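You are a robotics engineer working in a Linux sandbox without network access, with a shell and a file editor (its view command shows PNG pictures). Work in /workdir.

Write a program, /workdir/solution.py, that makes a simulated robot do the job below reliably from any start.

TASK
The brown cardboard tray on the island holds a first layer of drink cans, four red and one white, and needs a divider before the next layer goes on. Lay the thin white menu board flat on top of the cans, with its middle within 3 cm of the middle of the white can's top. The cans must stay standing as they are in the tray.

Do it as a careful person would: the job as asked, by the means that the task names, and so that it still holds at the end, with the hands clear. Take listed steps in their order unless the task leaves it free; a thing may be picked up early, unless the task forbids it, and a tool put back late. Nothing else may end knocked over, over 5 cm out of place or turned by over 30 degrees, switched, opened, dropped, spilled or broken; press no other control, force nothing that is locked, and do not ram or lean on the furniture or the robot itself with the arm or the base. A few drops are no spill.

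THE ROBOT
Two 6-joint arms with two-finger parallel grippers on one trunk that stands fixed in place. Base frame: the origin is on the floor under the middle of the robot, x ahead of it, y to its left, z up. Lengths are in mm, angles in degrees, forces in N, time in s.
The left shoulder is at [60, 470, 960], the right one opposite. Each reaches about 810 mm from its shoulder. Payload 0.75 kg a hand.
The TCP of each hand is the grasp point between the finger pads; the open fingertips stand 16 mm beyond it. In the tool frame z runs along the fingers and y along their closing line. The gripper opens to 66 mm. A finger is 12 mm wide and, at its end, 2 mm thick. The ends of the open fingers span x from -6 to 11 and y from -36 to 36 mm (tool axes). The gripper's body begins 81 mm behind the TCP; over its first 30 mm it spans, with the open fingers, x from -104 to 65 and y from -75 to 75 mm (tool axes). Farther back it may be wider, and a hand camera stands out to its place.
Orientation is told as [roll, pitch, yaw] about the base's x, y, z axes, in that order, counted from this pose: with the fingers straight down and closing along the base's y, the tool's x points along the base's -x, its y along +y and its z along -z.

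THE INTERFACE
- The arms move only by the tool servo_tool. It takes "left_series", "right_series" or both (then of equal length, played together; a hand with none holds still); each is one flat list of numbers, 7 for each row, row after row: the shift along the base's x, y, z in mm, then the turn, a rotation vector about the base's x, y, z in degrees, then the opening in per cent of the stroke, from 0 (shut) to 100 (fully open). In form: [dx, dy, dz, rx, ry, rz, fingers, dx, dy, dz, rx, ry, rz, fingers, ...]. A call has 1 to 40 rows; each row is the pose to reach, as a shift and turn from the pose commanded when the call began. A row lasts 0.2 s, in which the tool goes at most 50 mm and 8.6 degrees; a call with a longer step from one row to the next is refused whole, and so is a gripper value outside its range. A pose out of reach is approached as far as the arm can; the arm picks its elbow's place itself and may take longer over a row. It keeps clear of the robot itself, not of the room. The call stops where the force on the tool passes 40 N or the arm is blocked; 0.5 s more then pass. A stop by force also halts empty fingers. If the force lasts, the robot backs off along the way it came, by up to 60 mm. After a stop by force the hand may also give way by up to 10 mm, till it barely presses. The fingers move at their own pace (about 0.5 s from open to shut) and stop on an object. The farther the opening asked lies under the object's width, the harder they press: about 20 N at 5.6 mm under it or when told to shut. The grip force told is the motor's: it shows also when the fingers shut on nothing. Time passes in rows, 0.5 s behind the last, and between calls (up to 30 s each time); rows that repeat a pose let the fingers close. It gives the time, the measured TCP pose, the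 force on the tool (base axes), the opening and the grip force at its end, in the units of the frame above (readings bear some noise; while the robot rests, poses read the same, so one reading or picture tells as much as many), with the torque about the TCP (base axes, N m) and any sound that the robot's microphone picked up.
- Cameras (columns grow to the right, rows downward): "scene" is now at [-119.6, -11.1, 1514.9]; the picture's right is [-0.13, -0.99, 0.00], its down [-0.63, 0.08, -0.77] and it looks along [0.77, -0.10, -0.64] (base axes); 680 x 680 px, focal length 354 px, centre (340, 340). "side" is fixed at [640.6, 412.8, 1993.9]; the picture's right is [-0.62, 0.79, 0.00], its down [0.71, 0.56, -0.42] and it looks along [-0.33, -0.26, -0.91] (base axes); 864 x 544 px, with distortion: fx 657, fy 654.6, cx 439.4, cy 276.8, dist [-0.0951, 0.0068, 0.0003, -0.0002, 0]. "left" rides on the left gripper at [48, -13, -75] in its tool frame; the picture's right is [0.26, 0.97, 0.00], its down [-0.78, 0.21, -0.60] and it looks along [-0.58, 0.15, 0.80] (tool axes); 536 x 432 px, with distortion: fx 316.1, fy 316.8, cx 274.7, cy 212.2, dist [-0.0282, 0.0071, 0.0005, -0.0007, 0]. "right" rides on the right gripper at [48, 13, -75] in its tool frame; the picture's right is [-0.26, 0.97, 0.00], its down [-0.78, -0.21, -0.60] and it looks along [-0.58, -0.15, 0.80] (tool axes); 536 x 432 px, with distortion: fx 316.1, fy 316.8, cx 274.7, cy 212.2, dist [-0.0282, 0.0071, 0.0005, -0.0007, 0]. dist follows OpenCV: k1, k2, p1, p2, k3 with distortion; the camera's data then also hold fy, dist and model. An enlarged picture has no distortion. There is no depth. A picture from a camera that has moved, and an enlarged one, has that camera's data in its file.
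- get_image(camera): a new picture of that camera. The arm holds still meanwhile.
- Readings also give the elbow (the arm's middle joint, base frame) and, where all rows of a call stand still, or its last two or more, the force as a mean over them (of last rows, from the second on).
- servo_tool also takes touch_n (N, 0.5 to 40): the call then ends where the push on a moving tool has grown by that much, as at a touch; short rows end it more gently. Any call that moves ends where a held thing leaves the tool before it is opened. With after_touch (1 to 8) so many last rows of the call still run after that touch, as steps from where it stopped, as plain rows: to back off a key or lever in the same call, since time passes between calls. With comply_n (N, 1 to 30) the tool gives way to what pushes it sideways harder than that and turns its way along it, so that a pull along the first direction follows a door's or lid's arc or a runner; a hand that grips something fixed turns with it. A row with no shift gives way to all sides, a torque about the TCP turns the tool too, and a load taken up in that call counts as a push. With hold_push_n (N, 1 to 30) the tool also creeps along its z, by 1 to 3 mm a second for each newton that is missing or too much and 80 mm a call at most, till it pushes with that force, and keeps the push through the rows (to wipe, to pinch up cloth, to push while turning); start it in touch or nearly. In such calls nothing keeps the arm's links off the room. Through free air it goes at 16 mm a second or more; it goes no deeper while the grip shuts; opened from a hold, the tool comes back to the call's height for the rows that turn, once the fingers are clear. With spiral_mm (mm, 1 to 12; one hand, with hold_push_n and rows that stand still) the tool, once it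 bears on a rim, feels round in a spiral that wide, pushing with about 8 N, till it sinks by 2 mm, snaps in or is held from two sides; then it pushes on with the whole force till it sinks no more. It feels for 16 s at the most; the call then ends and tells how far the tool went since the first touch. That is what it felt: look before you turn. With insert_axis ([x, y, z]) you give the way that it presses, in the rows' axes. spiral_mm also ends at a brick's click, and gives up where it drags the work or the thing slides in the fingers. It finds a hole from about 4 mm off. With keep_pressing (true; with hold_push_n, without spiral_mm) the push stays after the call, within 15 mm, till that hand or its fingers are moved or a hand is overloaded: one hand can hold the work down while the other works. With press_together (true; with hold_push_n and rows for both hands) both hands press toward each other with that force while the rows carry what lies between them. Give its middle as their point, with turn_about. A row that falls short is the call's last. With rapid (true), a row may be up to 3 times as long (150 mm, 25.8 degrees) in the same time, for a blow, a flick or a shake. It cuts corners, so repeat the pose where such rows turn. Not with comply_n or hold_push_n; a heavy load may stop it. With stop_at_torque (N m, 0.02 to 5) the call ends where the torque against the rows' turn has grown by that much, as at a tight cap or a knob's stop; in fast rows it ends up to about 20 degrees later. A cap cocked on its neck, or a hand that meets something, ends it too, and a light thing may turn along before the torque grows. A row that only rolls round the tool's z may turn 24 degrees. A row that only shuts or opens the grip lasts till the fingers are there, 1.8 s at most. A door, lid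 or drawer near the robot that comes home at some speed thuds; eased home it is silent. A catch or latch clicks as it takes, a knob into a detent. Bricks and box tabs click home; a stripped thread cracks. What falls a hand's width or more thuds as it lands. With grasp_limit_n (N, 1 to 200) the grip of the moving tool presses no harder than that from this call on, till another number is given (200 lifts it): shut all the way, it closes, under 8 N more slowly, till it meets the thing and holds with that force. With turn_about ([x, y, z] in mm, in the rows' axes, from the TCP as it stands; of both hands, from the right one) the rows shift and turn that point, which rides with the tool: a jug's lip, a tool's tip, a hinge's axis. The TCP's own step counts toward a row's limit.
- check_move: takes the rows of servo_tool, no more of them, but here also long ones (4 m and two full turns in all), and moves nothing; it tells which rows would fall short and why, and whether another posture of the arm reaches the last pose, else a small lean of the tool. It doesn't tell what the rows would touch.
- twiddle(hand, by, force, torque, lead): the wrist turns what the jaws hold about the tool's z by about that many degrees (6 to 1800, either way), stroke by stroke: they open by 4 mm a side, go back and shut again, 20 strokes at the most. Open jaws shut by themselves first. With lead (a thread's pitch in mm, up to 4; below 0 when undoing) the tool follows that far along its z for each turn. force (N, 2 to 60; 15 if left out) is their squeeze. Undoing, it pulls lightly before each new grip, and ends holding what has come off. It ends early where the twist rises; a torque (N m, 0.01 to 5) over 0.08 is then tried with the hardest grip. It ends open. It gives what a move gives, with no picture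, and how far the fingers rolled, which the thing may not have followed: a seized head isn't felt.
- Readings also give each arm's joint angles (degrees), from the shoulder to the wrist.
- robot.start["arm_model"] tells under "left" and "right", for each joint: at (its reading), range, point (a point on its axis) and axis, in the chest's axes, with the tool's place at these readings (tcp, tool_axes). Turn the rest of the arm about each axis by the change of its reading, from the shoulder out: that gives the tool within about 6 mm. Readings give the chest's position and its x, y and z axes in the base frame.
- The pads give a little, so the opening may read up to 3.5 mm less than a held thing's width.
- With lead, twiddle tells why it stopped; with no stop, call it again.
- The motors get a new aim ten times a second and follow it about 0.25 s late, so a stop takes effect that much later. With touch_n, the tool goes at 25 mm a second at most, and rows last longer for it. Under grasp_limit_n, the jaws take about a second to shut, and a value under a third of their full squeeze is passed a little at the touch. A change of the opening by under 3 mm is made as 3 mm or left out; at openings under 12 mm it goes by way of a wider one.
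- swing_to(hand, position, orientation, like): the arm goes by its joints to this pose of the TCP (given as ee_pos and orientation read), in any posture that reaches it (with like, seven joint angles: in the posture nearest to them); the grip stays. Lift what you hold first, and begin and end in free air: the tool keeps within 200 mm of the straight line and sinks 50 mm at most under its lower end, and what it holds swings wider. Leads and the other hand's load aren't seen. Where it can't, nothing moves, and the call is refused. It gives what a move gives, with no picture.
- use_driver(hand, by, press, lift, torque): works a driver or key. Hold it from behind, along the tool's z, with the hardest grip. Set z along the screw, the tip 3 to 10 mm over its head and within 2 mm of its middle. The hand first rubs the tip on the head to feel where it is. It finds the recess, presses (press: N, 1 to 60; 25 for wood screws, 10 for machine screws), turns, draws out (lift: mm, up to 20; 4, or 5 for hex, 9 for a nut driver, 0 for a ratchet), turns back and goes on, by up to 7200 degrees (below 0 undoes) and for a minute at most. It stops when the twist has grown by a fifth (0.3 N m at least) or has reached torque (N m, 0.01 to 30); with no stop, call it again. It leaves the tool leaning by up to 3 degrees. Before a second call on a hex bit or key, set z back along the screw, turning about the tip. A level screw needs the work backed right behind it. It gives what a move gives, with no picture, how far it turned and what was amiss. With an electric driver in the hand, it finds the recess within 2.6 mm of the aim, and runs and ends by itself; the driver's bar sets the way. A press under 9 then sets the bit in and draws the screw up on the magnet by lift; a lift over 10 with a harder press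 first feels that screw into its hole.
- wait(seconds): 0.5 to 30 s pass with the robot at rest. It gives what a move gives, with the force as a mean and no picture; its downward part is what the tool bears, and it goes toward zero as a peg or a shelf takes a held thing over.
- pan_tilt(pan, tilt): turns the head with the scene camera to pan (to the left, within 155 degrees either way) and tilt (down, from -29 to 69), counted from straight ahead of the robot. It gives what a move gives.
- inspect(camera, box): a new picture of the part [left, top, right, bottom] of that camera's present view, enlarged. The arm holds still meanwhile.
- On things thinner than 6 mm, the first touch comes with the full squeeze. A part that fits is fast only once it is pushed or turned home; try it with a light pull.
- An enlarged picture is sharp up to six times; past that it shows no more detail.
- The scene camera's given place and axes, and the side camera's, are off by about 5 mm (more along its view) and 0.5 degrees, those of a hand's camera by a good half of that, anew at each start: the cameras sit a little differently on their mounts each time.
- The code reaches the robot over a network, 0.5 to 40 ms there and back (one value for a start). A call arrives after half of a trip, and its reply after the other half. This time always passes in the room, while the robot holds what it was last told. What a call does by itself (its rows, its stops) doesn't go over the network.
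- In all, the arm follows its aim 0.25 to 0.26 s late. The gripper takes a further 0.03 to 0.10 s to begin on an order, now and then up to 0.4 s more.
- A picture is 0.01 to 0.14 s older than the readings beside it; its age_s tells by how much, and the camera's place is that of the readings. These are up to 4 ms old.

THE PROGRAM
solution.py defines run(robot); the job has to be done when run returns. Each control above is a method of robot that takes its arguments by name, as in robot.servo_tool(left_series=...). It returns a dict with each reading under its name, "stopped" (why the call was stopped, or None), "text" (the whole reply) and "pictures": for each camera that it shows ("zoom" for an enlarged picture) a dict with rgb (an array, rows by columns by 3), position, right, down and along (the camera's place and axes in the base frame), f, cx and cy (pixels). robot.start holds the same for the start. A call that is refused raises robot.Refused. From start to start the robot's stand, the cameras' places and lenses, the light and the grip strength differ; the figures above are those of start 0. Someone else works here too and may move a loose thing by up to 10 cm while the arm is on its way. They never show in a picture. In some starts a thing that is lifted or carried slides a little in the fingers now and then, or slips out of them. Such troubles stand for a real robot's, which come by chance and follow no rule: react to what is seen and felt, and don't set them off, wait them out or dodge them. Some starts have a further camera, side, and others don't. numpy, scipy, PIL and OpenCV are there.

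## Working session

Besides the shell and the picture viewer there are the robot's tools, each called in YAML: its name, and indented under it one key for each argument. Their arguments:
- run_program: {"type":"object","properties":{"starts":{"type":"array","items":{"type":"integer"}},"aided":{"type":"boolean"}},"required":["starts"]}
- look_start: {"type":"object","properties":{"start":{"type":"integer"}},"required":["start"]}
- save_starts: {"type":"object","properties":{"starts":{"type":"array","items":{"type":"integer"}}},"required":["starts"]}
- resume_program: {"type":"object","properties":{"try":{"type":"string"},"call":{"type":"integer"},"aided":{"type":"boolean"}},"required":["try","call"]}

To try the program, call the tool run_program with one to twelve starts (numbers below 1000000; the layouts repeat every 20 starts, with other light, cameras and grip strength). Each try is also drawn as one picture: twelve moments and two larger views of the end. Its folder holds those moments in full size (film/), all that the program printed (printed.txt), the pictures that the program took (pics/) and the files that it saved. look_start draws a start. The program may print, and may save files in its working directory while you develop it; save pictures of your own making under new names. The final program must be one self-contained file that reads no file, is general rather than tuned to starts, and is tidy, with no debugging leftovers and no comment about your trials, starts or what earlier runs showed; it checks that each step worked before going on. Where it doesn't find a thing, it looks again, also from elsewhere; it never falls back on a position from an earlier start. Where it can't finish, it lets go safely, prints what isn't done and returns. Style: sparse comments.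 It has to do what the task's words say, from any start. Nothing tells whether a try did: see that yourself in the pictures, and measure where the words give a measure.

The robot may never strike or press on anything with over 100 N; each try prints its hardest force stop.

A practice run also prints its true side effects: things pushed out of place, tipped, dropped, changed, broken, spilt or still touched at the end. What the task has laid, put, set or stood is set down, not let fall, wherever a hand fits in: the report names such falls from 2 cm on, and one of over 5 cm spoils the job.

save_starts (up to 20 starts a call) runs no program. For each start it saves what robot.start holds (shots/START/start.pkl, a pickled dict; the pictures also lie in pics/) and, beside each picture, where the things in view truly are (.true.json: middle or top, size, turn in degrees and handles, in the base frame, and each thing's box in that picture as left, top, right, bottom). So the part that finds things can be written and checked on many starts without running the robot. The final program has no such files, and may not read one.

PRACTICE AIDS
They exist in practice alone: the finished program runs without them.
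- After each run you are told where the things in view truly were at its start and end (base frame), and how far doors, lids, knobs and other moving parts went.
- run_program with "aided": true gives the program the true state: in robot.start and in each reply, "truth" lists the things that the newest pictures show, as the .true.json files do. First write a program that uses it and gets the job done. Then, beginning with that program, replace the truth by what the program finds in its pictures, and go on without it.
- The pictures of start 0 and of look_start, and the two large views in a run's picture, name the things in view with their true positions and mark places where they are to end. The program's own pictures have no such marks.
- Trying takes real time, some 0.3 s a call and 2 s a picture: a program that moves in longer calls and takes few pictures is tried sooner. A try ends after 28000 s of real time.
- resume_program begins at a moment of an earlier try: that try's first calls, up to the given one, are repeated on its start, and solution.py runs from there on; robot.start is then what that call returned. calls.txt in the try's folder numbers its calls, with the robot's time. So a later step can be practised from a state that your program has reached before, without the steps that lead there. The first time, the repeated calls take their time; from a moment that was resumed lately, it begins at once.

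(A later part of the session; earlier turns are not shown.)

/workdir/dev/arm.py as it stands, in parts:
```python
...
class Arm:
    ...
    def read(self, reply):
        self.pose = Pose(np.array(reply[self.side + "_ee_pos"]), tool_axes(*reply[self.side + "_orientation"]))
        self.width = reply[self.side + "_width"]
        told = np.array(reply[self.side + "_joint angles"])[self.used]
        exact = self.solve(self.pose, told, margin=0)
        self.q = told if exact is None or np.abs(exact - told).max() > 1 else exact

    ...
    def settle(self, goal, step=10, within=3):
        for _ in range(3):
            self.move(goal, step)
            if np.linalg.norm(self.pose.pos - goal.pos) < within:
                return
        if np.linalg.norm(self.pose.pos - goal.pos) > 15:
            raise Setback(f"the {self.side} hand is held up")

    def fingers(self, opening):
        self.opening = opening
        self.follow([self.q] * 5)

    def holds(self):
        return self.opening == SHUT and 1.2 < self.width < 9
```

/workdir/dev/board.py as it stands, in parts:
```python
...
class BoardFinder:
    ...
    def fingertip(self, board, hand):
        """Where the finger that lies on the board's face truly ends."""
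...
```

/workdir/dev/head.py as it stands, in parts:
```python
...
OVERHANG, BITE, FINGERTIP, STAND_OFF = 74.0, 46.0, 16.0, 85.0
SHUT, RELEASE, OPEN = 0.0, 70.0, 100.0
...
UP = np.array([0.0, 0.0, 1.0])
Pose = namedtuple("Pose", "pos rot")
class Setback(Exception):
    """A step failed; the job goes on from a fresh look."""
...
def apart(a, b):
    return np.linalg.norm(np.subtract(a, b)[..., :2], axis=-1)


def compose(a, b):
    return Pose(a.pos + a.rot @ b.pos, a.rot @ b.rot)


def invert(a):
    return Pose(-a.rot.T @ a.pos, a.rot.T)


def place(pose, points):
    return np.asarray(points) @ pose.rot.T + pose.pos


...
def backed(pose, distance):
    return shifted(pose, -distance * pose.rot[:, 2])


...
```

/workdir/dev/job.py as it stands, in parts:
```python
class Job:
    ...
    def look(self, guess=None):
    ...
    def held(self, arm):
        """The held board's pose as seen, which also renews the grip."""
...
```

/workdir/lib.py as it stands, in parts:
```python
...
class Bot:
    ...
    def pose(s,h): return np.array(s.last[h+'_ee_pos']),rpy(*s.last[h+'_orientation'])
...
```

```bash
                self.room.set_clutter(find_clutter(wide, self.room.table), board)
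                return board
        raise Impasse(f"{missing} cannot be found")

    def travel(self, arm, posture):
        arm.follow(plan_way(self.room, arm, posture, self.board))

    def park(self):
        for arm in self.arms:
            if np.abs(arm.q - arm.PARKED).max() < 6:
                continue
            if self.room is None:
                raised = arm.solve(shifted(arm.pose, lack(arm.pose.pos[2], 1195) * UP), arm.q)
                raised = arm.q if raised is None else raised
                arm.follow(arm.arc(arm.q, raised) + arm.arc(raised, arm.PARKED))
            else:
                self.travel(arm, arm.PARKED)

    def expect(self, board, within=12):
        seen = self.look(board)
        if seen is None or mismatch(seen, board) > within:
            raise Setback("the board is not where it was")
        return seen

    def touch_down(self, arm, hand):
        """Lowers the fingertips until they stall on the board and bear on it."""
        arm.move(shifted(hand, 22 * UP), step=8)
        stalls = 0
        while stalls < 2:
            height = arm.pose.pos[2]
            if height < hand.pos[2] - 30:
                raise Setback("the fingers did not meet the board")
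            arm.nudge(-6 * UP, step=3)
            stalls = stalls + 1 if arm.pose.pos[2] > height - 2.5 else 0

    def slide(self, board):
        shift = plan_slide(self.room, self.arms, board) if self.room.on_table(board) else None
        plan = shift is not None and np.linalg.norm(shift) > 3 and plan_press(self.room, self.arms, board, shift, self.view)
        if not plan:
            raise Impasse("the board lies where the hands can neither take it nor slide it")
        arm, hand, hover, share = plan
        goal = board.pos + share * shift
        arm.opening = SHUT
        self.travel(arm, hover)
        self.expect(board)
        try:
            self.touch_down(arm, hand)
            board = self.expect(board, within=20)
            for _ in range(3):
                rest, start = (goal - board.pos) * [1, 1, 0], board
                if np.linalg.norm(rest) < 5:
                    break
                arm.nudge(rest, step=9)
                board = self.look(shifted(board, rest))
                if board is None or apart(board.pos, start.pos + rest) > 15:
                    raise Setback("the board did not follow the fingers")
        finally:
            arm.nudge(65 * UP, step=10)

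    def withdraw(self, arm, distance=STAND_OFF):
        """Draws the open fingers straight off the board."""
        start, normal = arm.pose, self.board.rot[:, 2]
        ahead = start.rot[:, 2] - normal * (start.rot[:, 2] @ normal)
        for back in (20, 45, distance):
            arm.move(shifted(start, -back * ahead), step=8)

    def take(self, arm, hand, stand_off, board):
        """Pinches the board, and grips anew where the picture shows the fingers off their aim."""
        arm.opening = OPEN
        self.travel(arm, stand_off)
        aim = shifted(hand, 3 * board.rot[:, 2])
        arm.settle(backed(aim, STAND_OFF))
        self.expect(board)
        wanted = place(invert(board), backed(hand, -FINGERTIP).pos)
        for tries_left in (2, 1, 0):
            arm.settle(aim)
            arm.fingers(SHUT)
            board = self.look(board)
            tip = None if board is None else self.finder.fingertip(board, arm.pose)
            miss = None if tip is None else board.rot[:, :2] @ (wanted - place(invert(board), tip))[:2]
            if arm.holds() and miss is not None and np.linalg.norm(miss) < (12 if tries_left else 25):
                self.grip = compose(invert(arm.pose), board)
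                self.pinch = place(invert(board), tip - FINGERTIP * arm.pose.rot[:, 2]) * [1, 1, 0]
                return
            if board is None or miss is None and arm.holds():
                break
            arm.fingers(OPEN)
            aim = shifted(aim, 12 * aim.rot[:, 2] if miss is None else miss)
        raise Setback("the fingers got no good hold of the board")

    def held(self, arm):
        """The held board's pose as seen, which also renews the grip."""
        if not arm.holds():
            raise Setback("the board slipped out of the fingers")
        board = compose(arm.pose, self.grip)
        seen = self.look(board)
        if seen is not None:
            self.grip = compose(invert(arm.pose), seen)
        self.board = seen or board
        return self.board

    def bring(self, arm, goal, step=12):
        arm.move(compose(goal, invert(self.grip)), step)
        return self.held(arm)

    def carry(self, arm, goal):
        """Raises the board over the cans' height, levels it and takes it across to above a goal."""
        board = self.board
        height = max(self.room.table + CAN_TOP + 55, board.pos[2])
        if board.pos[2] < height - 10:
            arm.nudge(30 * UP, step=8)
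            board = self.held(arm)
            board = self.bring(arm, flat([*board.pos[:2], height], bearing(board.rot[:, 0])))
        return self.bring(arm, shifted(goal, (height - goal.pos[2]) * UP))

    def lower(self, arm, goal):
        """Brings the board level over a goal, close above it, and then down on it."""
        for gap in (30, 10):
            above = shifted(goal, gap * UP)
            for _ in range(4):
                board = self.bring(arm, above, step=6)
                if apart(board.pos, above.pos) < 6 and abs(board.pos[2] - above.pos[2]) < gap / 2 and tilt(board) < 1.2:
                    break
        if apart(board.pos, goal.pos) > 20 or tilt(board) > 5:
            raise Setback("the board cannot be held level over its place")
        for _ in range(4):
            gap = board.pos[2] - goal.pos[2]
            if gap < 2:
                break
            arm.nudge(-(gap + 1) * UP, step=3)
            board = self.held(arm)

    def lay(self, arm):
        for _ in range(3):
            cans = self.room.cans
            berth = plan_berth(self.room, arm, self.grip, self.pinch, bearing(self.board.rot[:, 0]))
            if berth is None:
                raise Setback("the cans are out of reach with this grip")
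            goal, aside = flat(cans[0] + BOARD[2] * UP, berth[1]), self.board
            self.carry(arm, goal)
            if self.cans_stayed():
                return self.lower(arm, goal)
            self.carry(arm, aside)
            if not self.note_cans():
                break
        raise Setback("the cans are not where they were")

    def transfer(self, arm, hand, stand_off, board):
        try:
            self.take(arm, hand, stand_off, board)
            try:
                self.lay(arm)
            except (Setback, self.robot.Refused):
                if arm.holds():
                    home = flat(board.pos, bearing(board.rot[:, 0]))
                    self.carry(arm, home)
                    self.lower(arm, home)
                raise
        finally:
            if arm.opening == SHUT:
                arm.fingers(RELEASE)
            if box_distance(arm.pose.pos, self.board, BOARD) < 45:
                self.withdraw(arm)

    def offset(self, board):
        """How far the board's middle is from the white can's; infinite unless it lies flat on the cans."""
        top = self.room.cans[0]
        return apart(board.pos, top) if tilt(board) < 3 and abs(board.pos[2] - top[2]) < 12 else np.inf

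    def work(self):
        for rounds_left in range(11, -1, -1):
            try:
                self.park()
                board = self.survey()
                if self.offset(board) < 20 or not rounds_left:
                    break
                grasp = plan_grasp(self.room, self.arms, board)
                if grasp:
                    self.transfer(*grasp, board)
                elif self.offset(board) < 28:
                    break
                else:
                    self.slide(board)
            except (Setback, self.robot.Refused) as setback:
                print(f"Looking again: {setback}.")
        if self.room is None or self.offset(self.board) > 28:
            raise Impasse("every attempt failed")
        return self.offset(self.board)


def run(robot):
    try:
        print(f"The board lies flat on the cans, {Job(robot).work():.0f} mm from the white can's middle.")
    except Impasse as reason:
        print(f"Not done: the board does not lie centred on the cans, as {reason}.")
E
cat > dev/debug.py <<'E'


import sys, pickle, time, traceback
np.set_printoptions(precision=1, suppress=True, linewidth=170)
_LOG = open('log.txt', 'w')
_S = dict(t=0, truth=None, n=0, tag='')
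def _p(*a):
    print('%5.1f' % _S['t'], *a, file=_LOG); _LOG.flush()
def _f(x):
    if isinstance(x, Pose): return '<%s y%.1f t%.1f>' % (x.pos, bearing(x.rot[:, 0] if abs(x.rot[2, 2]) > 0.9 else x.rot[:, 2]), tilt(x))
    if isinstance(x, Arm): return x.side
    if isinstance(x, (tuple, list)): return '(' + ' '.join(_f(y) for y in x) + ')'
    if isinstance(x, float): return '%.1f' % x
    return str(x)
def _truth():
    return [(t['centre'], t['yaw'] + 90, t['tilt']) for t in _S['truth'] or [] if 'menu' in t['name']]
class _Spy:
    def __init__(self, r): self.r = r
    def __getattr__(self, k):
        v = getattr(self.r, k)
        if k in ('start', 'Refused'): return v
        def call(**kw):
            rep = v(**kw)
            _S['t'] = rep.get('time', _S['t']); _S['truth'] = rep.get('truth', _S['truth']); _S['rep'] = rep
            _S['n'] += 1
            if k == 'servo_tool':
                h = 'left' if 'left_series' in kw else 'right'
                snd = [x for kk, x in rep.items() if 'sound' in kk or 'hear' in kk]
                _p('   #%d' % _S['n'], h, len(kw[h + '_series']) // 7, np.array(rep[h + '_ee_pos']), 'F', np.array(rep[h + '_contact_force']), 'w', rep[h + '_width'], rep['stopped'] or '', snd or '')
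            return rep
        return call
def _wrap(owner, name, args=False):
    g = globals()
    fn = g[name] if owner is None else getattr(owner, name)
    def w(*a, **k):
        t0 = time.process_time()
        if args: _p(name, _f([x for x in a if isinstance(x, (Pose, Arm))]))
        r = fn(*a, **k)
        if not args: _p(name, '->', _f(r), '%.1fs' % (time.process_time() - t0), _truth() if name == 'look' else '')
        return r
    if owner is None: g[name] = w
    else: setattr(owner, name, w)
for _n in ('plan_slide', 'plan_press', 'find_edge', 'find_clutter'): _wrap(None, _n)
for _n in ('look', 'cans_stayed'): _wrap(Job, _n)
_wrap(BoardFinder, 'fingertip')
for _n in ('park', 'slide', 'touch_down', 'take', 'carry', 'lower', 'withdraw'): _wrap(Job, _n, True)
_note = Job.note_cans
def _note2(self):
    r = _note(self); _p('cans', r, r and self.room.cans[0]); return r
Job.note_cans = _note2
_run = run
def run(robot):
    import builtins
    def pr(*a): _p('PRINT', *a); builtins.print(*a)
    globals()['print'] = lambda *a, **k: builtins.print(*a, **k) if k else pr(*a)
    try: _run(_Spy(robot))
    except Exception:
        traceback.print_exc(file=_LOG); _LOG.flush(); builtins.print('CRASH')
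E
cat > build.sh <<'E'
#!/bin/bash
# build.sh [extra dev files]: no arguments gives the final program
cd /workdir
cat dev/head.py dev/board.py dev/scene.py dev/arm.py dev/plan.py dev/job.py | grep -v '#DEBUG' > dev/final.py
cat dev/final.py "$@" > solution.py
python3 -m py_compile solution.py && wc -l solution.py
E
chmod +x build.sh && ./build.sh dev/debug.py
cat > dev/t4.py <<'E'
import sys,time,pickle;sys.path.insert(0,'/workdir/dev')
from data import *
exec(open('/workdir/dev/final.py').read())
np.set_printoptions(precision=1,suppress=True,linewidth=160)
class R: pass
for r,tag,p,T,q,pos,rot,w in views('runs/00[78]_start[0-3]'):
    if tag!='first': continue
    rb=R();rb.start=pickle.load(open('shots/%s/start.pkl'%r.split('start')[1],'rb'))
    arms=[Arm(rb,s) for s in('left','right')]
    v=View(p);b=BoardFinder(v).find();tb=b.pos[2]-2
    room=Room(tb,*find_edge(v,tb,b.pos));room.set_cans(find_cans(v,tb));room.set_clutter(find_clutter(View(rb.start['pictures']['scene']),tb),b)
    print(r,b.pos,room.clutter,'park',arms[0].chain(Arm.PARKED)[0].pos,arms[1].chain(Arm.PARKED)[0].pos)
    t=time.time();print(' grasp0',plan_grasp(room,arms,b),time.time()-t)
    t=time.time();s=plan_slide(room,arms,b);print(' slide',s,time.time()-t)
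    t=time.time();a,h,q,sh=plan_press(room,arms,b,s,v);print(' press',a.side,h.pos,h.rot[:,2]*10,q,sh,time.time()-t)
    a.q=Arm.PARKED;t=time.time();w=plan_way(room,a,q,b);print(' way',len(w),[int(room.clearance(a.balls(x),b)) for x in w],time.time()-t)
    b=shifted(b,s);t=time.time();a,h,q=plan_grasp(room,arms,b);print(' grasp',a.side,h.pos-b.pos,bearing(h.rot[:,2]),q,time.time()-t)
    print(' berth',plan_berth(room,a,compose(invert(h),b),place(invert(b),h.pos),bearing(b.rot[:,0])))
    a.q=Arm.PARKED;w=plan_way(room,a,q,b);print(' way',len(w),[int(room.clearance(a.balls(x),b)) for x in w])
E
python3 dev/t4.py
```

```text
970 solution.py
007_start0 [561.9  78.1 919. ] [(array([ 463.5,  337.1, 1118. ]), np.float64(73.16743064348671)), (array([1348.1, -943.6, 1136.2]), np.float64(79.09878559308781)), (array([ 4286.7, -4338.1,  1153.3]), np.float64(109.16420411971791)), (array([ 359.9,  541.4, 1022.2]), np.float64(10.234307056954544)), (array([ 2664.2, -2314.4,  1009.1]), np.float64(135.70950152465537)), (array([ 2567.4, -2941.4,  1096. ]), np.float64(36.41334807945466))] park [ 314.3  514.7 1197. ] [ 314.4 -514.9 1197.1]
 grasp0 None 0.19982361793518066
 slide [-148.6   -0.6    0. ] 0.23882150650024414
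 press left [515.8  83.1 936.8] [ 3.8 -3.2 -8.7] [40.3 29.3 65.   0.  55.7 -0.1] 0.8739281359169305 0.05495285987854004
 way 27 [122, 107, 97, 92, 92, 81, 72, 62, 49, 41, 37, 39, 49, 66, 83, 103, 122, 145, 137, 127, 118, 110, 103, 95, 90, 77, 60] 0.05472254753112793
 grasp right [-105.    -0.1    0.5] 0.05152353965127924 [ 93.8  58.3  60.8 -87.9  93.2  29. ] 0.21193552017211914
 berth (np.float64(0.0), np.float64(0.05152353965127924))
 way 39 [179, 179, 179, 179, 179, 179, 179, 172, 159, 146, 134, 122, 111, 100, 91, 84, 79, 77, 77, 82, 86, 77, 71, 70, 73, 81, 90, 95, 97, 89, 83, 78, 77, 77, 80, 58, 42, 39, 30]
008_start1 [564.5 172.3 917.5] [(array([ 464.4,  425.8, 1073.8]), np.float64(60.676268855763475)), (array([1363.6, -855.9, 1150.5]), np.float64(46.05715792035946)), (array([ 636.1,  563.3, 1017.5]), np.float64(19.645310096935617))] park [ 314.5  515.1 1197. ] [ 314.4 -514.5 1197.1]
 grasp0 None 0.18114280700683594
 slide [-150.7   -1.2    0. ] 0.2563748359680176
 press left [547.6 176.4 935.4] [ 4.3 -2.6 -8.7] [31.1 23.1 75.3  0.  51.6 -0.1] 1.0 0.009039163589477539
 way 21 [133, 129, 130, 136, 141, 123, 108, 97, 89, 83, 82, 87, 98, 111, 123, 136, 126, 116, 103, 88, 60] 0.056763648986816406
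 grasp left [-105.     0.1    0.7] -0.05549587928836035 [ 96.9  27.3 131.1 -83.4  92.2  69. ] 0.2324693202972412
 berth (np.float64(1.1759003781109272), np.float64(-8.05549587928836))
 way 39 [128, 117, 107, 98, 91, 85, 81, 79, 78, 80, 78, 74, 73, 72, 74, 77, 81, 87, 95, 104, 104, 98, 94, 90, 87, 86, 87, 88, 91, 95, 101, 109, 119, 118, 108, 87, 67, 51, 29]
008_start2 [517.8 172.7 923.8] [(array([1297.3, -844. , 1155.4]), np.float64(43.26962843326111)), (array([ 589. ,  568.2, 1022. ]), np.float64(23.649883780030827)), (array([ 387.2,  643.4, 1001.4]), np.float64(32.888226958401575))] park [ 314.4  514.7 1197. ] [ 314.4 -515.  1197. ]
 grasp0 None 0.18640804290771484
 slide [-150.4    2.4    0. ] 0.21531081199645996
 press left [501.2 177.3 941.7] [ 4.2 -2.8 -8.7] [33.6 15.  86.4 -0.  48.6 -0. ] 1.0 0.007349729537963867
 way 18 [179, 179, 176, 175, 177, 179, 178, 174, 170, 159, 147, 135, 121, 109, 97, 85, 73, 61] 0.05372929573059082
 grasp left [-105.     1.3   -0.1] -0.6891293384322245 [105.9  26.7 131.  -75.9  95.8  68.5] 0.18752002716064453
 berth (np.float64(0.4), np.float64(-4.689129338432225))
 way 39 [179, 179, 179, 179, 179, 179, 179, 178, 170, 161, 154, 146, 139, 133, 127, 122, 118, 114, 109, 102, 97, 92, 87, 84, 82, 81, 81, 83, 86, 91, 98, 100, 101, 86, 95, 86, 67, 53, 33]
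008_start3 [454.7 137.4 923.7] [(array([1256.7, -838.3, 1151.8]), np.float64(48.28032233782275)), (array([ 466.6,  513.2, 1026.2]), np.float64(55.96995662530689)), (array([354.6, 393.4, 991.7]), np.float64(61.26322481042553)), (array([ 310.8,  585.5, 1056.6]), np.float64(12.536938145162305)), (array([ 341.4,  585. , 1026.9]), np.float64(9.578317572037497)), (array([ 250.1,  583.2, 1025.8]), np.float64(7.843678240574328)), (array([ 446. ,  565.2, 1022.3]), np.float64(8.861500587411408))] park [ 314.1  515.  1197.2] [ 314.1 -514.7 1197.2]
 grasp0 None 0.18941593170166016
 slide [-149.    0.    0.] 0.2559821605682373
 press left [438.7 142.6 941.6] [ 3.8 -3.3 -8.7] [40.8  9.8 94.   0.  46.3 -0. ] 1.0 0.007371425628662109
 way 19 [121, 119, 122, 120, 109, 98, 89, 83, 83, 89, 98, 98, 102, 108, 103, 93, 81, 71, 61] 0.07023429870605469
 grasp left [-104.9   21.9    0.2] -9.531371643911882 [117.9  26.3 131.7 -72.8  96.7  68.5] 0.23572683334350586
 berth (np.float64(0.0), np.float64(0.4680851273246355))
 way 41 [122, 119, 117, 117, 118, 120, 124, 126, 120, 115, 110, 105, 101, 97, 95, 93, 93, 95, 98, 102, 108, 116, 125, 135, 145, 143, 141, 141, 141, 135, 131, 111, 91, 83, 78, 75, 74, 56, 44, 42, 34]
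```

run_program:
  starts: [0]
  aided: true

```text
start 0: the program ran to its end; ended at 87 s after 53 calls; force stops 0; side effects: none; picture: runs/009_start0/film.png
truly, at the start (base frame, mm): magnetic menu board middle [560.0, 80.0, 922.0], turned -90.0 degrees; soda can middle [540.0, -170.0, 985.0], turned -90.0 degrees; soda can middle [485.0, -245.0, 985.0], turned -90.0 degrees; soda can middle [485.0, -95.0, 985.0], turned -90.0 degrees; cardboard tray middle [540.0, -170.0, 955.0], turned -90.0 degrees; fork middle [466.0, 394.0, 1020.0], turned 47.0 degrees; fork middle [458.0, 386.0, 1020.0], turned 48.0 degrees; soda can middle [595.0, -245.0, 985.0], turned -90.0 degrees; soda can middle [595.0, -95.0, 985.0], turned -90.0 degrees; fork middle [425.0, 349.0, 1015.0], turned 48.0 degrees; fork middle [422.0, 345.0, 1015.0], turned 48.0 degrees; spoon middle [489.0, 335.0, 1016.0], turned -132.0 degrees; cutlery caddy middle [455.0, 340.0, 994.0], turned -42.0 degrees; spoon middle [484.0, 330.0, 1015.0], turned -132.0 degrees; spoon middle [452.0, 295.0, 1020.0], turned -132.0 degrees; spoon middle [444.0, 285.0, 1021.0], turned -132.0 degrees
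truly, at the end (base frame, mm): magnetic menu board middle [539.0, -170.0, 1048.0], turned -89.0 degrees; soda can middle [540.0, -170.0, 985.0], turned -90.0 degrees; fork middle [466.0, 394.0, 1020.0], turned 47.0 degrees; fork middle [458.0, 386.0, 1020.0], turned 48.0 degrees; fork middle [425.0, 349.0, 1015.0], turned 48.0 degrees; fork middle [422.0, 345.0, 1015.0], turned 48.0 degrees; spoon middle [489.0, 335.0, 1016.0], turned -132.0 degrees; spoon middle [484.0, 330.0, 1015.0], turned -132.0 degrees; spoon middle [452.0, 295.0, 1020.0], turned -132.0 degrees; spoon middle [444.0, 285.0, 1021.0], turned -132.0 degrees; cutlery caddy middle [455.0, 340.0, 994.0], turned -42.0 degrees; soda can middle [485.0, -245.0, 985.0], turned -90.0 degrees; soda can middle [595.0, -245.0, 985.0], turned -90.0 degrees
The board lies flat on the cans, 2 mm from the white can's middle.
```

```bash
cd /workdir && cut -c1-190 runs/009_start0/log.txt; wc -l dev/{head,board,scene,arm,plan,job}.py
```

```text
  0.0 park ()
  2.2    #1 left 8 [ 316.5  516.4 1193.9] F [11.   2.6 11.9] w 65.9  
  6.3    #2 right 18 [ 316.4 -517.1 1198.9] F [12.  -2.  12.9] w 65.9  
  7.4 look -> <[562.   78.3 918.6] y0.0 t0.3> 0.2s [([560.0, 80.0, 922.0], 0.0, 0)]
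  7.4 find_edge -> ([352.   78.3 916.6] [1. 0. 0.]) 0.0s 
  7.4 cans True [ 543.5 -171.  1042.6]
  7.4 find_clutter -> (([ 462.8  337.  1118.7] 72.9) ([1342.9 -936.7 1136.3] 78.1) ([ 174.9  576.4 1004.2] 18.6) ([ 267.9  545.  1021. ] 9.6) ([ 357.7  546.4 1019.6] 9.8) ([ 301.2  545.5 101
  7.4 slide (<[562.   78.3 918.6] y0.0 t0.3>)
  7.4 plan_slide -> [-148.7   -0.6    0. ] 0.2s 
  7.4 plan_press -> (left <[511.6  80.9 934.5] y-15.3 t138.0> [ 47.6  26.   75.7 -30.2  45.3  47.4] 0.9) 0.1s 
 14.8    #6 left 29 [507.9  77.3 982.7] F [-13.   11.4  -1.6] w 0.0  
 14.8 look -> <[562.5  78.2 918.3] y-0.0 t0.1> 0.1s [([560.0, 80.0, 922.0], 0.0, 0)]
 14.8 touch_down (left <[511.6  80.9 934.5] y-15.3 t138.0>)
 16.3    #8 left 4 [511.1  83.  958. ] F [ 1.6 -2.1  5.7] w 0.0  
 17.2    #9 left 2 [511.9  83.7 951.9] F [ 0.9 -2.   5.6] w 0.0  
 18.1    #10 left 2 [511.   84.5 945.8] F [ 0.1 -0.8  6. ] w 0.0  
 19.3    #11 left 3 [512.1  84.2 941.9] F [ 1.6 -0.6  7.2] w 0.0  
 20.4    #12 left 3 [513.   83.4 941.6] F [ 3.2 -4.3 11.5] w 0.0  
 21.6    #13 left 3 [514.1  82.6 941.6] F [ 5.7 -7.3 15.6] w 0.0  
 21.6 look -> <[564.3  76.3 918.7] y0.0 t0.1> 0.1s [([562.0, 78.0, 922.0], 0.0, 0)]
 25.2    #15 left 15 [385.4  86.8 942.6] F [  9.8 -11.3   2.3] w 0.0  
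 25.2 look -> <[435.1  80.6 918.8] y0.3 t0.2> 0.1s [([433.0, 82.0, 922.0], 0.0, 0)]
 27.3    #17 left 7 [379.4  85.8 996.8] F [ 0.6 -1.1 -8.3] w 0.0  
 27.3 park ()
 33.3    #18 left 27 [ 320.4  512.7 1205.9] F [12.   1.3 11.3] w 0.0  
 33.3 look -> <[431.8  81.9 919. ] y0.4 t0.2> 0.1s [([430.0, 84.0, 922.0], 0.0, 0)]
 33.3 cans True [ 543.5 -171.  1042.6]
 33.3 find_clutter -> (([ 462.8  337.  1118.7] 72.9) ([1342.6 -935.5 1136.7] 77.3) ([ 174.9  576.4 1004.2] 18.6) ([ 267.4  544.3 1021.6] 9.5) ([ 357.7  546.4 1019.6] 9.8) ([ 301.2  545.5 101
 33.3 take (right <[314.8  81.1 919.3] y0.4 t90.2> <[431.8  81.9 919. ] y0.4 t0.2>)
 42.2    #21 right 39 [225.6  81.  918.6] F [-0.1 -4.7 12.2] w 65.9  
 43.1    #22 right 2 [226.8  80.1 918.4] F [ -0.1 -21.1  10.4] w 65.9  
 43.9    #23 right 1 [231.1  80.3 921.7] F [  1.9 -21.6   4.5] w 65.9  
 43.9 look -> <[431.9  81.9 918.9] y0.4 t0.2> 0.1s [([430.0, 84.0, 922.0], 0.0, 0)]
 46.3    #25 right 9 [314.6  81.1 917. ] F [ -2.9 -11.3   5.3] w 65.9  
 47.0    #26 right 1 [315.3  82.  922.4] F [ -1.4 -15.3   1. ] w 65.9  
 49.0    #27 right 5 [315.9  83.  931.8] F [-0.3  2.2  2.5] w 3.2  
 49.0 look -> <[432.9  82.7 919.2] y0.4 t0.1> 0.1s [([431.0, 84.0, 922.0], 0.0, 0)]
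 49.0 fingertip -> [336.2  70.7 923.2] 0.0s 
 51.0    #29 right 5 [316.1  81.9 929.9] F [-1.4 -3.4  1.4] w 65.9  
 52.0    #30 right 2 [312.7  90.1 910. ] F [ -1.5 -24.6   7.1] w 65.9  
 52.9    #31 right 2 [310.7  93.9 918.7] F [ 0.7 -0.5 -8.1] w 65.9  
 53.6    #32 right 1 [310.1  92.3 923.4] F [  2.3  27.9 -10.7] w 65.9  
 55.6    #33 right 5 [310.1  92.2 932.6] F [ 0.2 -1.2 -2.9] w 3.2  
 55.6 look -> <[432.5  82.5 919.3] y0.3 t0.3> 0.1s [([431.0, 84.0, 922.0], 0.0, 0)]
 55.6 fingertip -> [331.3  80.3 923.7] 0.0s 
 55.6 carry (right <[ 543.5 -171.  1044.6] y0.3 t0.0>)
 57.0    #35 right 4 [310.6  92.6 952.5] F [ 2.  27.9 -9.7] w 3.2  
 57.0 look -> <[432.7  83.8 936.4] y0.4 t2.4> 0.1s [([431.0, 86.0, 939.0], 0.0, 2)]
 60.5    #37 right 14 [ 311.3   97.5 1108.4] F [ 0.4  2.3 -8.7] w 3.2  
 60.5 look -> <[ 431.6   96.3 1093.4] y1.3 t0.9> 0.1s [([429.0, 98.0, 1097.0], 1.0, 1)]
 65.9    #39 right 24 [ 421.9 -168.5 1121. ] F [ 5.6 15.1 -3. ] w 3.2  
 65.9 look -> <[ 546.5 -178.7 1109.7] y-0.7 t1.9> 0.1s [([538.0, -177.0, 1114.0], -1.0, 2)]
 65.9 cans_stayed -> True 0.0s 
 65.9 lower (right <[ 543.5 -171.  1044.6] y0.3 t0.0>)
 68.0    #41 right 7 [ 419.6 -165.5 1087.4] F [1.4 0.8 5.9] w 3.2  
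 68.0 look -> <[ 539.7 -174.9 1079.9] y0.3 t0.7> 0.6s [([536.0, -173.0, 1083.0], 0.0, 1)]
 70.2    #43 right 5 [ 421.7 -161.5 1063.2] F [0.5 1.2 6.2] w 3.2  
 70.2 look -> <[ 541.5 -171.2 1056. ] y0.5 t0.4> 0.6s [([539.0, -170.0, 1059.0], 0.0, 1)]
 72.3    #45 right 5 [ 422.  -161.7 1052.4] F [0.3 1.1 7. ] w 3.2  
 72.3 look -> <[ 541.3 -171.5 1046.4] y0.5 t0.5> 0.1s [([539.0, -170.0, 1049.0], 1.0, 1)]
 75.0    #47 right 5 [ 422.1 -161.8 1052.6] F [-1.  -1.4  1.3] w 46.4  
 75.0 withdraw (right)
 76.2    #48 right 3 [ 403.8 -161.8 1050.2] F [ 7.8 13.2 -6.1] w 46.4  
 77.5    #49 right 4 [ 377.6 -163.5 1052.8] F [ 6.9 12.3 -5.9] w 46.4  
 79.2    #50 right 6 [ 336.9 -165.  1055.4] F [ 5.6 13.7 -6.2] w 46.4  
 79.2 park ()
 87.2    #51 right 37 [ 314.6 -513.6 1197.2] F [ 1.7  0.2 -8.7] w 46.4  
 87.2 look -> <[ 541.3 -171.5 1045.4] y0.5 t0.2> 0.1s [([539.0, -170.0, 1048.0], 1.0, 0)]
 87.2 cans False False
 87.2 cans_stayed -> True 0.0s 
 87.2 find_clutter -> (([ 462.8  337.  1118.7] 72.9) ([1342.5 -935.6 1136.7] 77.3) ([ 175.5  577.6 1003.1] 18.6) ([ 267.9  545.  1021. ] 9.6) ([ 357.8  546.4 1019.6] 9.8) ([ 300.8  544.1 101
 87.2 PRINT The board lies flat on the cans, 2 mm from the white can's middle.
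   95 dev/head.py
  186 dev/board.py
  136 dev/scene.py
  129 dev/arm.py
  120 dev/plan.py
  248 dev/job.py
  914 total
```

View /workdir/runs/009_start0/film.png

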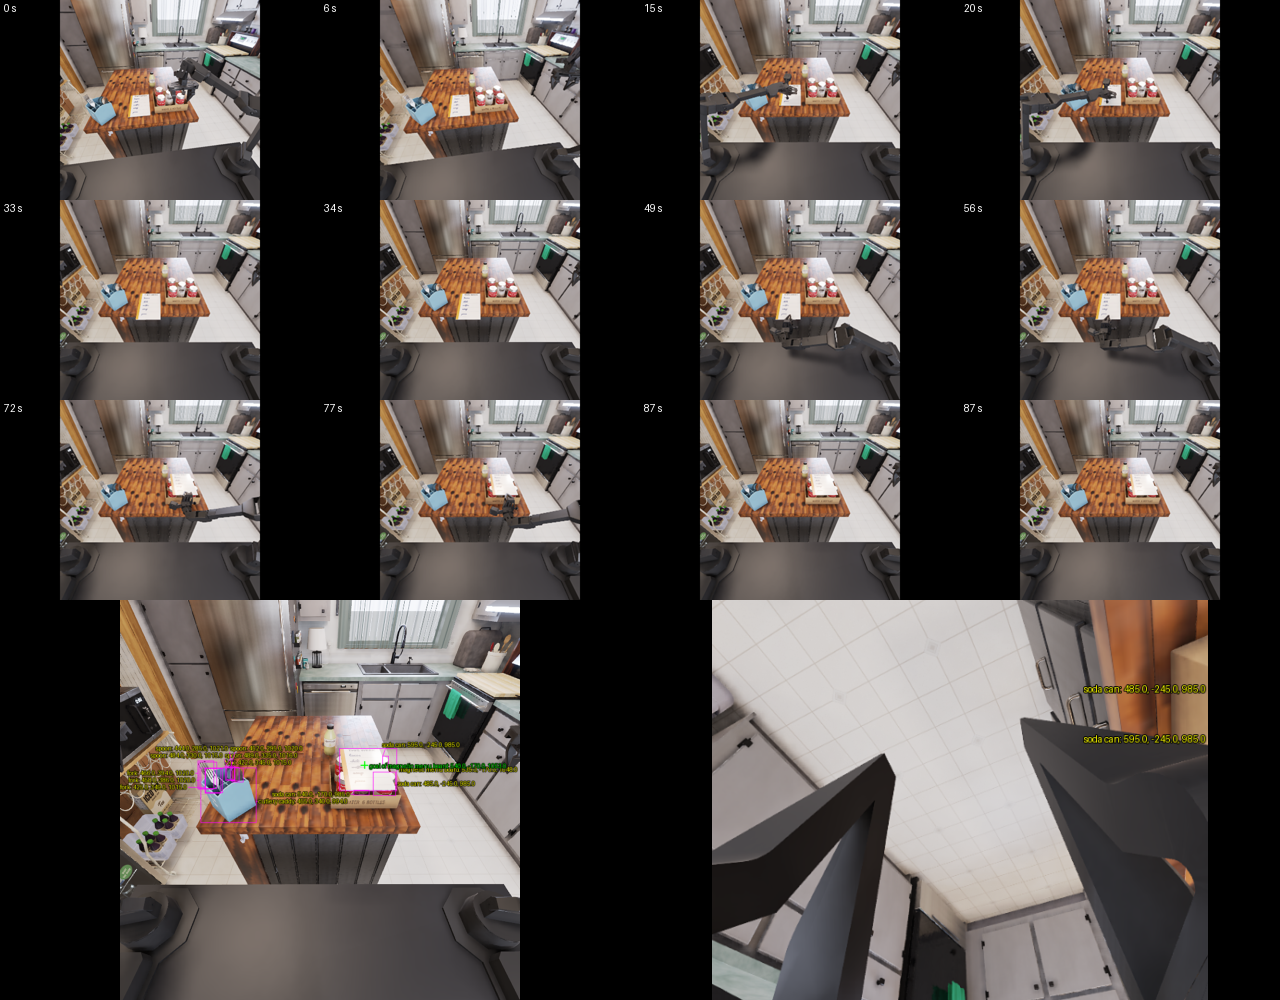

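```bash
cd /workdir && python3 - <<'E'
s=open('dev/job.py').read()
i=s.index("        wanted = place(invert(board), backed(hand, -FINGERTIP).pos)");j=s.index("    def held(self")
s=s[:i]+'''        wanted = backed(aim, -FINGERTIP).pos
        for tries_left in (2, 1, 0):
            arm.settle(aim)
            arm.fingers(SHUT)
            board = self.look(board)
            tip = None if board is None else self.finder.fingertip(board, arm.pose)
            if arm.holds() and tip is not None and apart(tip, wanted) < (14 if tries_left else 25):
                self.grip = compose(invert(arm.pose), board)
                self.pinch = place(invert(board), tip - FINGERTIP * arm.pose.rot[:, 2]) * [1, 1, 0]
                return
            if board is None or not tries_left:
                break
            aim = backed(aim, -12) if tip is None else Pose(arm.pose.pos + wanted - tip + 3 * UP, aim.rot)
            arm.fingers(OPEN)
        raise Setback("the fingers got no good hold of the board")

'''+s[j:]
open('dev/job.py','w').write(s)
E
./build.sh dev/debug.py
cat > rs.py <<'E'
import sys,glob,re
for d in sorted(glob.glob('/workdir/runs/%s_start*'%sys.argv[1]),key=lambda x:int(x.split('start')[1])):
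    L=open(d+'/log.txt').read().splitlines();o=[]
    for l in L:
        w=l.split()
        if len(w)<2: continue
        if w[1] in('take','touch_down'): o.append(w[1][:2]+w[2][1].upper())
        elif w[1]=='fingertip': o.append('tip'+('?' if 'None' in l else ''))
        elif w[1]=='look' and 'None' in l: o.append('NONE@'+w[0])
        elif w[1]=='PRINT': o.append('['+w[0]+' '+l.split('PRINT')[1].strip().replace('The board lies flat on the cans,','OK').replace(" from the white can's middle.",'')[:110]+']')
        elif w[1] in('carry','lower'): o.append(w[1][:2])
        elif w[1]=='cans_stayed' and 'False' in l: o.append('CANSMOVED')
        elif 'Error' in l: o.append(l)
        elif w[1][0]=='#' and len(l.split(' w ')[1].split())>1: o.append('{'+w[0]+' '+l.split(' w ')[1][:80]+'}')
    print(d.split('/')[-1],' '.join(o))
E
```

```text
969 solution.py
```

run_program:
  starts: [9,11,12,13,14,15]

```text
start 9: the program ran to its end; ended at 83 s after 54 calls; force stops 0; side effects: none; picture: runs/010_start9/film.png
truly, at the start (base frame, mm): magnetic menu board middle [560.0, 180.0, 922.0], turned -90.0 degrees; soda can middle [540.0, -70.0, 985.0], turned -90.0 degrees; spoon middle [444.0, 385.0, 1021.0], turned -132.0 degrees; spoon middle [452.0, 395.0, 1020.0], turned -132.0 degrees; soda can middle [485.0, 5.0, 985.0], turned -90.0 degrees; fork middle [422.0, 445.0, 1015.0], turned 48.0 degrees; spoon middle [484.0, 430.0, 1015.0], turned -132.0 degrees; fork middle [425.0, 449.0, 1015.0], turned 48.0 degrees; spoon middle [489.0, 435.0, 1016.0], turned -132.0 degrees; cutlery caddy middle [455.0, 440.0, 994.0], turned -42.0 degrees; fork middle [458.0, 486.0, 1020.0], turned 48.0 degrees; fork middle [466.0, 494.0, 1020.0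], turned 47.0 degrees; soda can middle [595.0, 5.0, 985.0], turned -90.0 degrees; cardboard tray middle [540.0, -70.0, 955.0], turned -90.0 degrees; soda can middle [485.0, -145.0, 985.0], turned -90.0 degrees
truly, at the end (base frame, mm): magnetic menu board middle [538.0, -70.0, 1048.0], turned -84.0 degrees; soda can middle [540.0, -70.0, 985.0], turned -90.0 degrees; fork middle [422.0, 445.0, 1015.0], turned 48.0 degrees; fork middle [425.0, 449.0, 1015.0], turned 48.0 degrees; fork middle [458.0, 486.0, 1020.0], turned 48.0 degrees; fork middle [466.0, 494.0, 1020.0], turned 47.0 degrees; spoon middle [444.0, 385.0, 1021.0], turned -132.0 degrees; spoon middle [452.0, 395.0, 1020.0], turned -132.0 degrees; spoon middle [484.0, 430.0, 1015.0], turned -132.0 degrees; spoon middle [489.0, 435.0, 1016.0], turned -132.0 degrees; cutlery caddy middle [455.0, 440.0, 994.0], turned -42.0 degrees
truly, parts that move: island top near drawer slides from 0 (shut) to 390 (open) mm: 0 at the start, 0 to 0 on the way, 0 at the end
The board lies flat on the cans, 2 mm from the white can's middle.

start 11: the program ran to its end; ended at 86 s after 54 calls; force stops 0; side effects: none; picture: runs/010_start11/film.png
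truly, at the start (base frame, mm): magnetic menu board middle [460.0, 130.0, 922.0], turned -90.0 degrees; soda can middle [440.0, -120.0, 985.0], turned -90.0 degrees; soda can middle [385.0, -45.0, 985.0], turned -90.0 degrees; soda can middle [385.0, -195.0, 985.0], turned -90.0 degrees; spoon middle [344.0, 335.0, 1021.0], turned -132.0 degrees; spoon middle [352.0, 345.0, 1020.0], turned -132.0 degrees; cardboard tray middle [440.0, -120.0, 955.0], turned -90.0 degrees; soda can middle [495.0, -45.0, 985.0], turned -90.0 degrees; spoon middle [384.0, 380.0, 1015.0], turned -132.0 degrees; soda can middle [495.0, -195.0, 985.0], turned -90.0 degrees; spoon middle [389.0, 385.0, 1016.0], turned -132.0 degrees; fork middle [322.0, 395.0, 1015.0], turned 48.0 degrees; fork middle [325.0, 399.0, 1015.0], turned 48.0 degrees; cutlery caddy middle [355.0, 390.0, 994.0], turned -42.0 degrees; fork middle [358.0, 436.0, 1020.0], turned 48.0 degrees; fork middle [366.0, 444.0, 1020.0], turned 47.0 degrees
truly, at the end (base frame, mm): magnetic menu board middle [439.0, -115.0, 1048.0], turned -101.0 degrees; soda can middle [440.0, -120.0, 985.0], turned -90.0 degrees; fork middle [366.0, 444.0, 1020.0], turned 47.0 degrees; fork middle [358.0, 436.0, 1020.0], turned 48.0 degrees; fork middle [325.0, 399.0, 1015.0], turned 48.0 degrees; fork middle [322.0, 395.0, 1015.0], turned 48.0 degrees; spoon middle [389.0, 385.0, 1016.0], turned -132.0 degrees; spoon middle [384.0, 380.0, 1015.0], turned -132.0 degrees; spoon middle [352.0, 345.0, 1020.0], turned -132.0 degrees; spoon middle [344.0, 335.0, 1021.0], turned -132.0 degrees; cutlery caddy middle [355.0, 390.0, 994.0], turned -42.0 degrees; soda can middle [385.0, -195.0, 985.0], turned -90.0 degrees; soda can middle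 [495.0, -195.0, 985.0], turned -90.0 degrees
The board lies flat on the cans, 4 mm from the white can's middle.

start 12: the program ran to its end; ended at 78 s after 47 calls; force stops 0; side effects: none; picture: runs/010_start12/film.png
truly, at the start (base frame, mm): magnetic menu board middle [510.0, 180.0, 922.0], turned -90.0 degrees; soda can middle [490.0, -70.0, 985.0], turned -90.0 degrees; soda can middle [435.0, -145.0, 985.0], turned -90.0 degrees; spoon middle [394.0, 385.0, 1021.0], turned -132.0 degrees; spoon middle [403.0, 395.0, 1020.0], turned -132.0 degrees; soda can middle [435.0, 5.0, 985.0], turned -90.0 degrees; spoon middle [434.0, 430.0, 1015.0], turned -132.0 degrees; spoon middle [439.0, 435.0, 1016.0], turned -132.0 degrees; cardboard tray middle [490.0, -70.0, 955.0], turned -90.0 degrees; fork middle [372.0, 445.0, 1015.0], turned 48.0 degrees; fork middle [375.0, 448.0, 1015.0], turned 48.0 degrees; soda can middle [545.0, -145.0, 985.0], turned -90.0 degrees; cutlery caddy middle [405.0, 440.0, 994.0], turned -42.0 degrees; soda can middle [545.0, 5.0, 985.0], turned -90.0 degrees; fork middle [408.0, 486.0, 1020.0], turned 48.0 degrees; fork middle [416.0, 494.0, 1020.0], turned 47.0 degrees
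truly, at the end (base frame, mm): magnetic menu board middle [490.0, -69.0, 1048.0], turned -94.0 degrees; soda can middle [490.0, -70.0, 985.0], turned -90.0 degrees; fork middle [408.0, 486.0, 1020.0], turned 48.0 degrees; fork middle [375.0, 448.0, 1015.0], turned 48.0 degrees; fork middle [372.0, 445.0, 1015.0], turned 48.0 degrees; fork middle [416.0, 494.0, 1020.0], turned 47.0 degrees; spoon middle [403.0, 395.0, 1020.0], turned -132.0 degrees; spoon middle [394.0, 385.0, 1021.0], turned -132.0 degrees; spoon middle [439.0, 435.0, 1016.0], turned -132.0 degrees; spoon middle [434.0, 430.0, 1015.0], turned -132.0 degrees; cutlery caddy middle [405.0, 440.0, 994.0], turned -42.0 degrees; soda can middle [435.0, -145.0, 985.0], turned -90.0 degrees
The board lies flat on the cans, 1 mm from the white can's middle.

start 13: the program ran to its end; ended at 87 s after 55 calls; force stops 0; side effects: none; picture: runs/010_start13/film.png
truly, at the start (base frame, mm): magnetic menu board middle [460.0, 130.0, 922.0], turned -90.0 degrees; soda can middle [440.0, -120.0, 985.0], turned -90.0 degrees; soda can middle [385.0, -45.0, 985.0], turned -90.0 degrees; soda can middle [385.0, -195.0, 985.0], turned -90.0 degrees; spoon middle [344.0, 335.0, 1021.0], turned -132.0 degrees; spoon middle [352.0, 345.0, 1020.0], turned -132.0 degrees; cardboard tray middle [440.0, -120.0, 955.0], turned -90.0 degrees; soda can middle [495.0, -45.0, 985.0], turned -90.0 degrees; spoon middle [384.0, 380.0, 1015.0], turned -132.0 degrees; spoon middle [389.0, 385.0, 1016.0], turned -132.0 degrees; soda can middle [495.0, -195.0, 985.0], turned -90.0 degrees; fork middle [322.0, 395.0, 1015.0], turned 48.0 degrees; fork middle [325.0, 399.0, 1015.0], turned 48.0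 degrees; cutlery caddy middle [355.0, 390.0, 994.0], turned -42.0 degrees; fork middle [358.0, 436.0, 1020.0], turned 48.0 degrees; fork middle [366.0, 444.0, 1020.0], turned 47.0 degrees
truly, at the end (base frame, mm): magnetic menu board middle [441.0, -117.0, 1048.0], turned -93.0 degrees; soda can middle [440.0, -120.0, 985.0], turned -90.0 degrees; fork middle [366.0, 444.0, 1020.0], turned 47.0 degrees; fork middle [358.0, 436.0, 1020.0], turned 48.0 degrees; fork middle [325.0, 399.0, 1015.0], turned 48.0 degrees; fork middle [322.0, 395.0, 1015.0], turned 48.0 degrees; spoon middle [389.0, 385.0, 1016.0], turned -132.0 degrees; spoon middle [384.0, 380.0, 1015.0], turned -132.0 degrees; spoon middle [352.0, 345.0, 1020.0], turned -132.0 degrees; spoon middle [344.0, 335.0, 1021.0], turned -132.0 degrees; cutlery caddy middle [355.0, 390.0, 994.0], turned -42.0 degrees; soda can middle [385.0, -195.0, 985.0], turned -90.0 degrees; soda can middle [495.0, -195.0, 985.0], turned -90.0 degrees
The board lies flat on the cans, 3 mm from the white can's middle.

start 14: the program ran to its end; ended at 81 s after 49 calls; force stops 0; side effects: none; picture: runs/010_start14/film.png
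truly, at the start (base frame, mm): magnetic menu board middle [460.0, 130.0, 922.0], turned -90.0 degrees; soda can middle [440.0, -120.0, 985.0], turned -90.0 degrees; soda can middle [385.0, -195.0, 985.0], turned -90.0 degrees; soda can middle [385.0, -45.0, 985.0], turned -90.0 degrees; spoon middle [344.0, 335.0, 1021.0], turned -132.0 degrees; spoon middle [353.0, 345.0, 1020.0], turned -132.0 degrees; cardboard tray middle [440.0, -120.0, 955.0], turned -90.0 degrees; soda can middle [495.0, -195.0, 985.0], turned -90.0 degrees; soda can middle [495.0, -45.0, 985.0], turned -90.0 degrees; spoon middle [384.0, 380.0, 1015.0], turned -132.0 degrees; spoon middle [389.0, 385.0, 1016.0], turned -132.0 degrees; fork middle [322.0, 395.0, 1015.0], turned 48.0 degrees; fork middle [325.0, 399.0, 1015.0], turned 48.0 degrees; cutlery caddy middle [355.0, 390.0, 994.0], turned -42.0 degrees; fork middle [358.0, 436.0, 1020.0], turned 48.0 degrees
truly, at the end (base frame, mm): magnetic menu board middle [438.0, -116.0, 1048.0], turned -90.0 degrees; soda can middle [440.0, -120.0, 985.0], turned -90.0 degrees; fork middle [358.0, 436.0, 1020.0], turned 48.0 degrees; fork middle [325.0, 399.0, 1015.0], turned 48.0 degrees; fork middle [322.0, 395.0, 1015.0], turned 48.0 degrees; spoon middle [389.0, 385.0, 1016.0], turned -132.0 degrees; spoon middle [384.0, 380.0, 1015.0], turned -132.0 degrees; spoon middle [353.0, 345.0, 1020.0], turned -132.0 degrees; spoon middle [344.0, 335.0, 1021.0], turned -132.0 degrees; cutlery caddy middle [355.0, 390.0, 994.0], turned -42.0 degrees; soda can middle [385.0, -195.0, 985.0], turned -90.0 degrees; soda can middle [495.0, -195.0, 985.0], turned -90.0 degrees
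The board lies flat on the cans, 3 mm from the white can's middle.

start 15: the program ran to its end; ended at 79 s after 52 calls; force stops 0; side effects: none; picture: runs/010_start15/film.png
truly, at the start (base frame, mm): magnetic menu board middle [460.0, 130.0, 922.0], turned -90.0 degrees; soda can middle [440.0, -120.0, 985.0], turned -90.0 degrees; soda can middle [385.0, -45.0, 985.0], turned -90.0 degrees; soda can middle [385.0, -195.0, 985.0], turned -90.0 degrees; spoon middle [344.0, 335.0, 1021.0], turned -132.0 degrees; spoon middle [352.0, 345.0, 1020.0], turned -132.0 degrees; cardboard tray middle [440.0, -120.0, 955.0], turned -90.0 degrees; soda can middle [495.0, -45.0, 985.0], turned -90.0 degrees; soda can middle [495.0, -195.0, 985.0], turned -90.0 degrees; spoon middle [384.0, 380.0, 1015.0], turned -132.0 degrees; spoon middle [389.0, 385.0, 1016.0], turned -132.0 degrees; fork middle [322.0, 395.0, 1015.0], turned 48.0 degrees; fork middle [325.0, 399.0, 1015.0], turned 48.0 degrees; cutlery caddy middle [355.0, 390.0, 994.0], turned -42.0 degrees; fork middle [358.0, 436.0, 1020.0], turned 48.0 degrees; fork middle [366.0, 444.0, 1020.0], turned 47.0 degrees
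truly, at the end (base frame, mm): magnetic menu board middle [444.0, -117.0, 1048.0], turned -90.0 degrees; soda can middle [440.0, -120.0, 985.0], turned -90.0 degrees; fork middle [366.0, 444.0, 1020.0], turned 47.0 degrees; fork middle [358.0, 436.0, 1020.0], turned 48.0 degrees; fork middle [325.0, 399.0, 1015.0], turned 48.0 degrees; fork middle [322.0, 395.0, 1015.0], turned 48.0 degrees; spoon middle [389.0, 385.0, 1016.0], turned -132.0 degrees; spoon middle [384.0, 380.0, 1015.0], turned -132.0 degrees; spoon middle [352.0, 345.0, 1020.0], turned -132.0 degrees; spoon middle [344.0, 335.0, 1021.0], turned -132.0 degrees; cutlery caddy middle [355.0, 390.0, 994.0], turned -42.0 degrees; soda can middle [385.0, -195.0, 985.0], turned -90.0 degrees; soda can middle [495.0, -195.0, 985.0], turned -90.0 degrees
The board lies flat on the cans, 3 mm from the white can's middle.
```

```bash
cd /workdir && python3 rs.py 010
```

```text
010_start9 toL taL tip tip ca lo [82.7 OK 2 mm]
010_start11 toL taL tip tip ca lo [85.8 OK 4 mm]
010_start12 toL taL tip ca lo [78.2 OK 1 mm]
010_start13 toL taL tip tip ca lo [86.5 OK 3 mm]
010_start14 toL taL tip ca lo [80.6 OK 3 mm]
010_start15 toL taL tip ca lo [78.3 OK 3 mm]
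```

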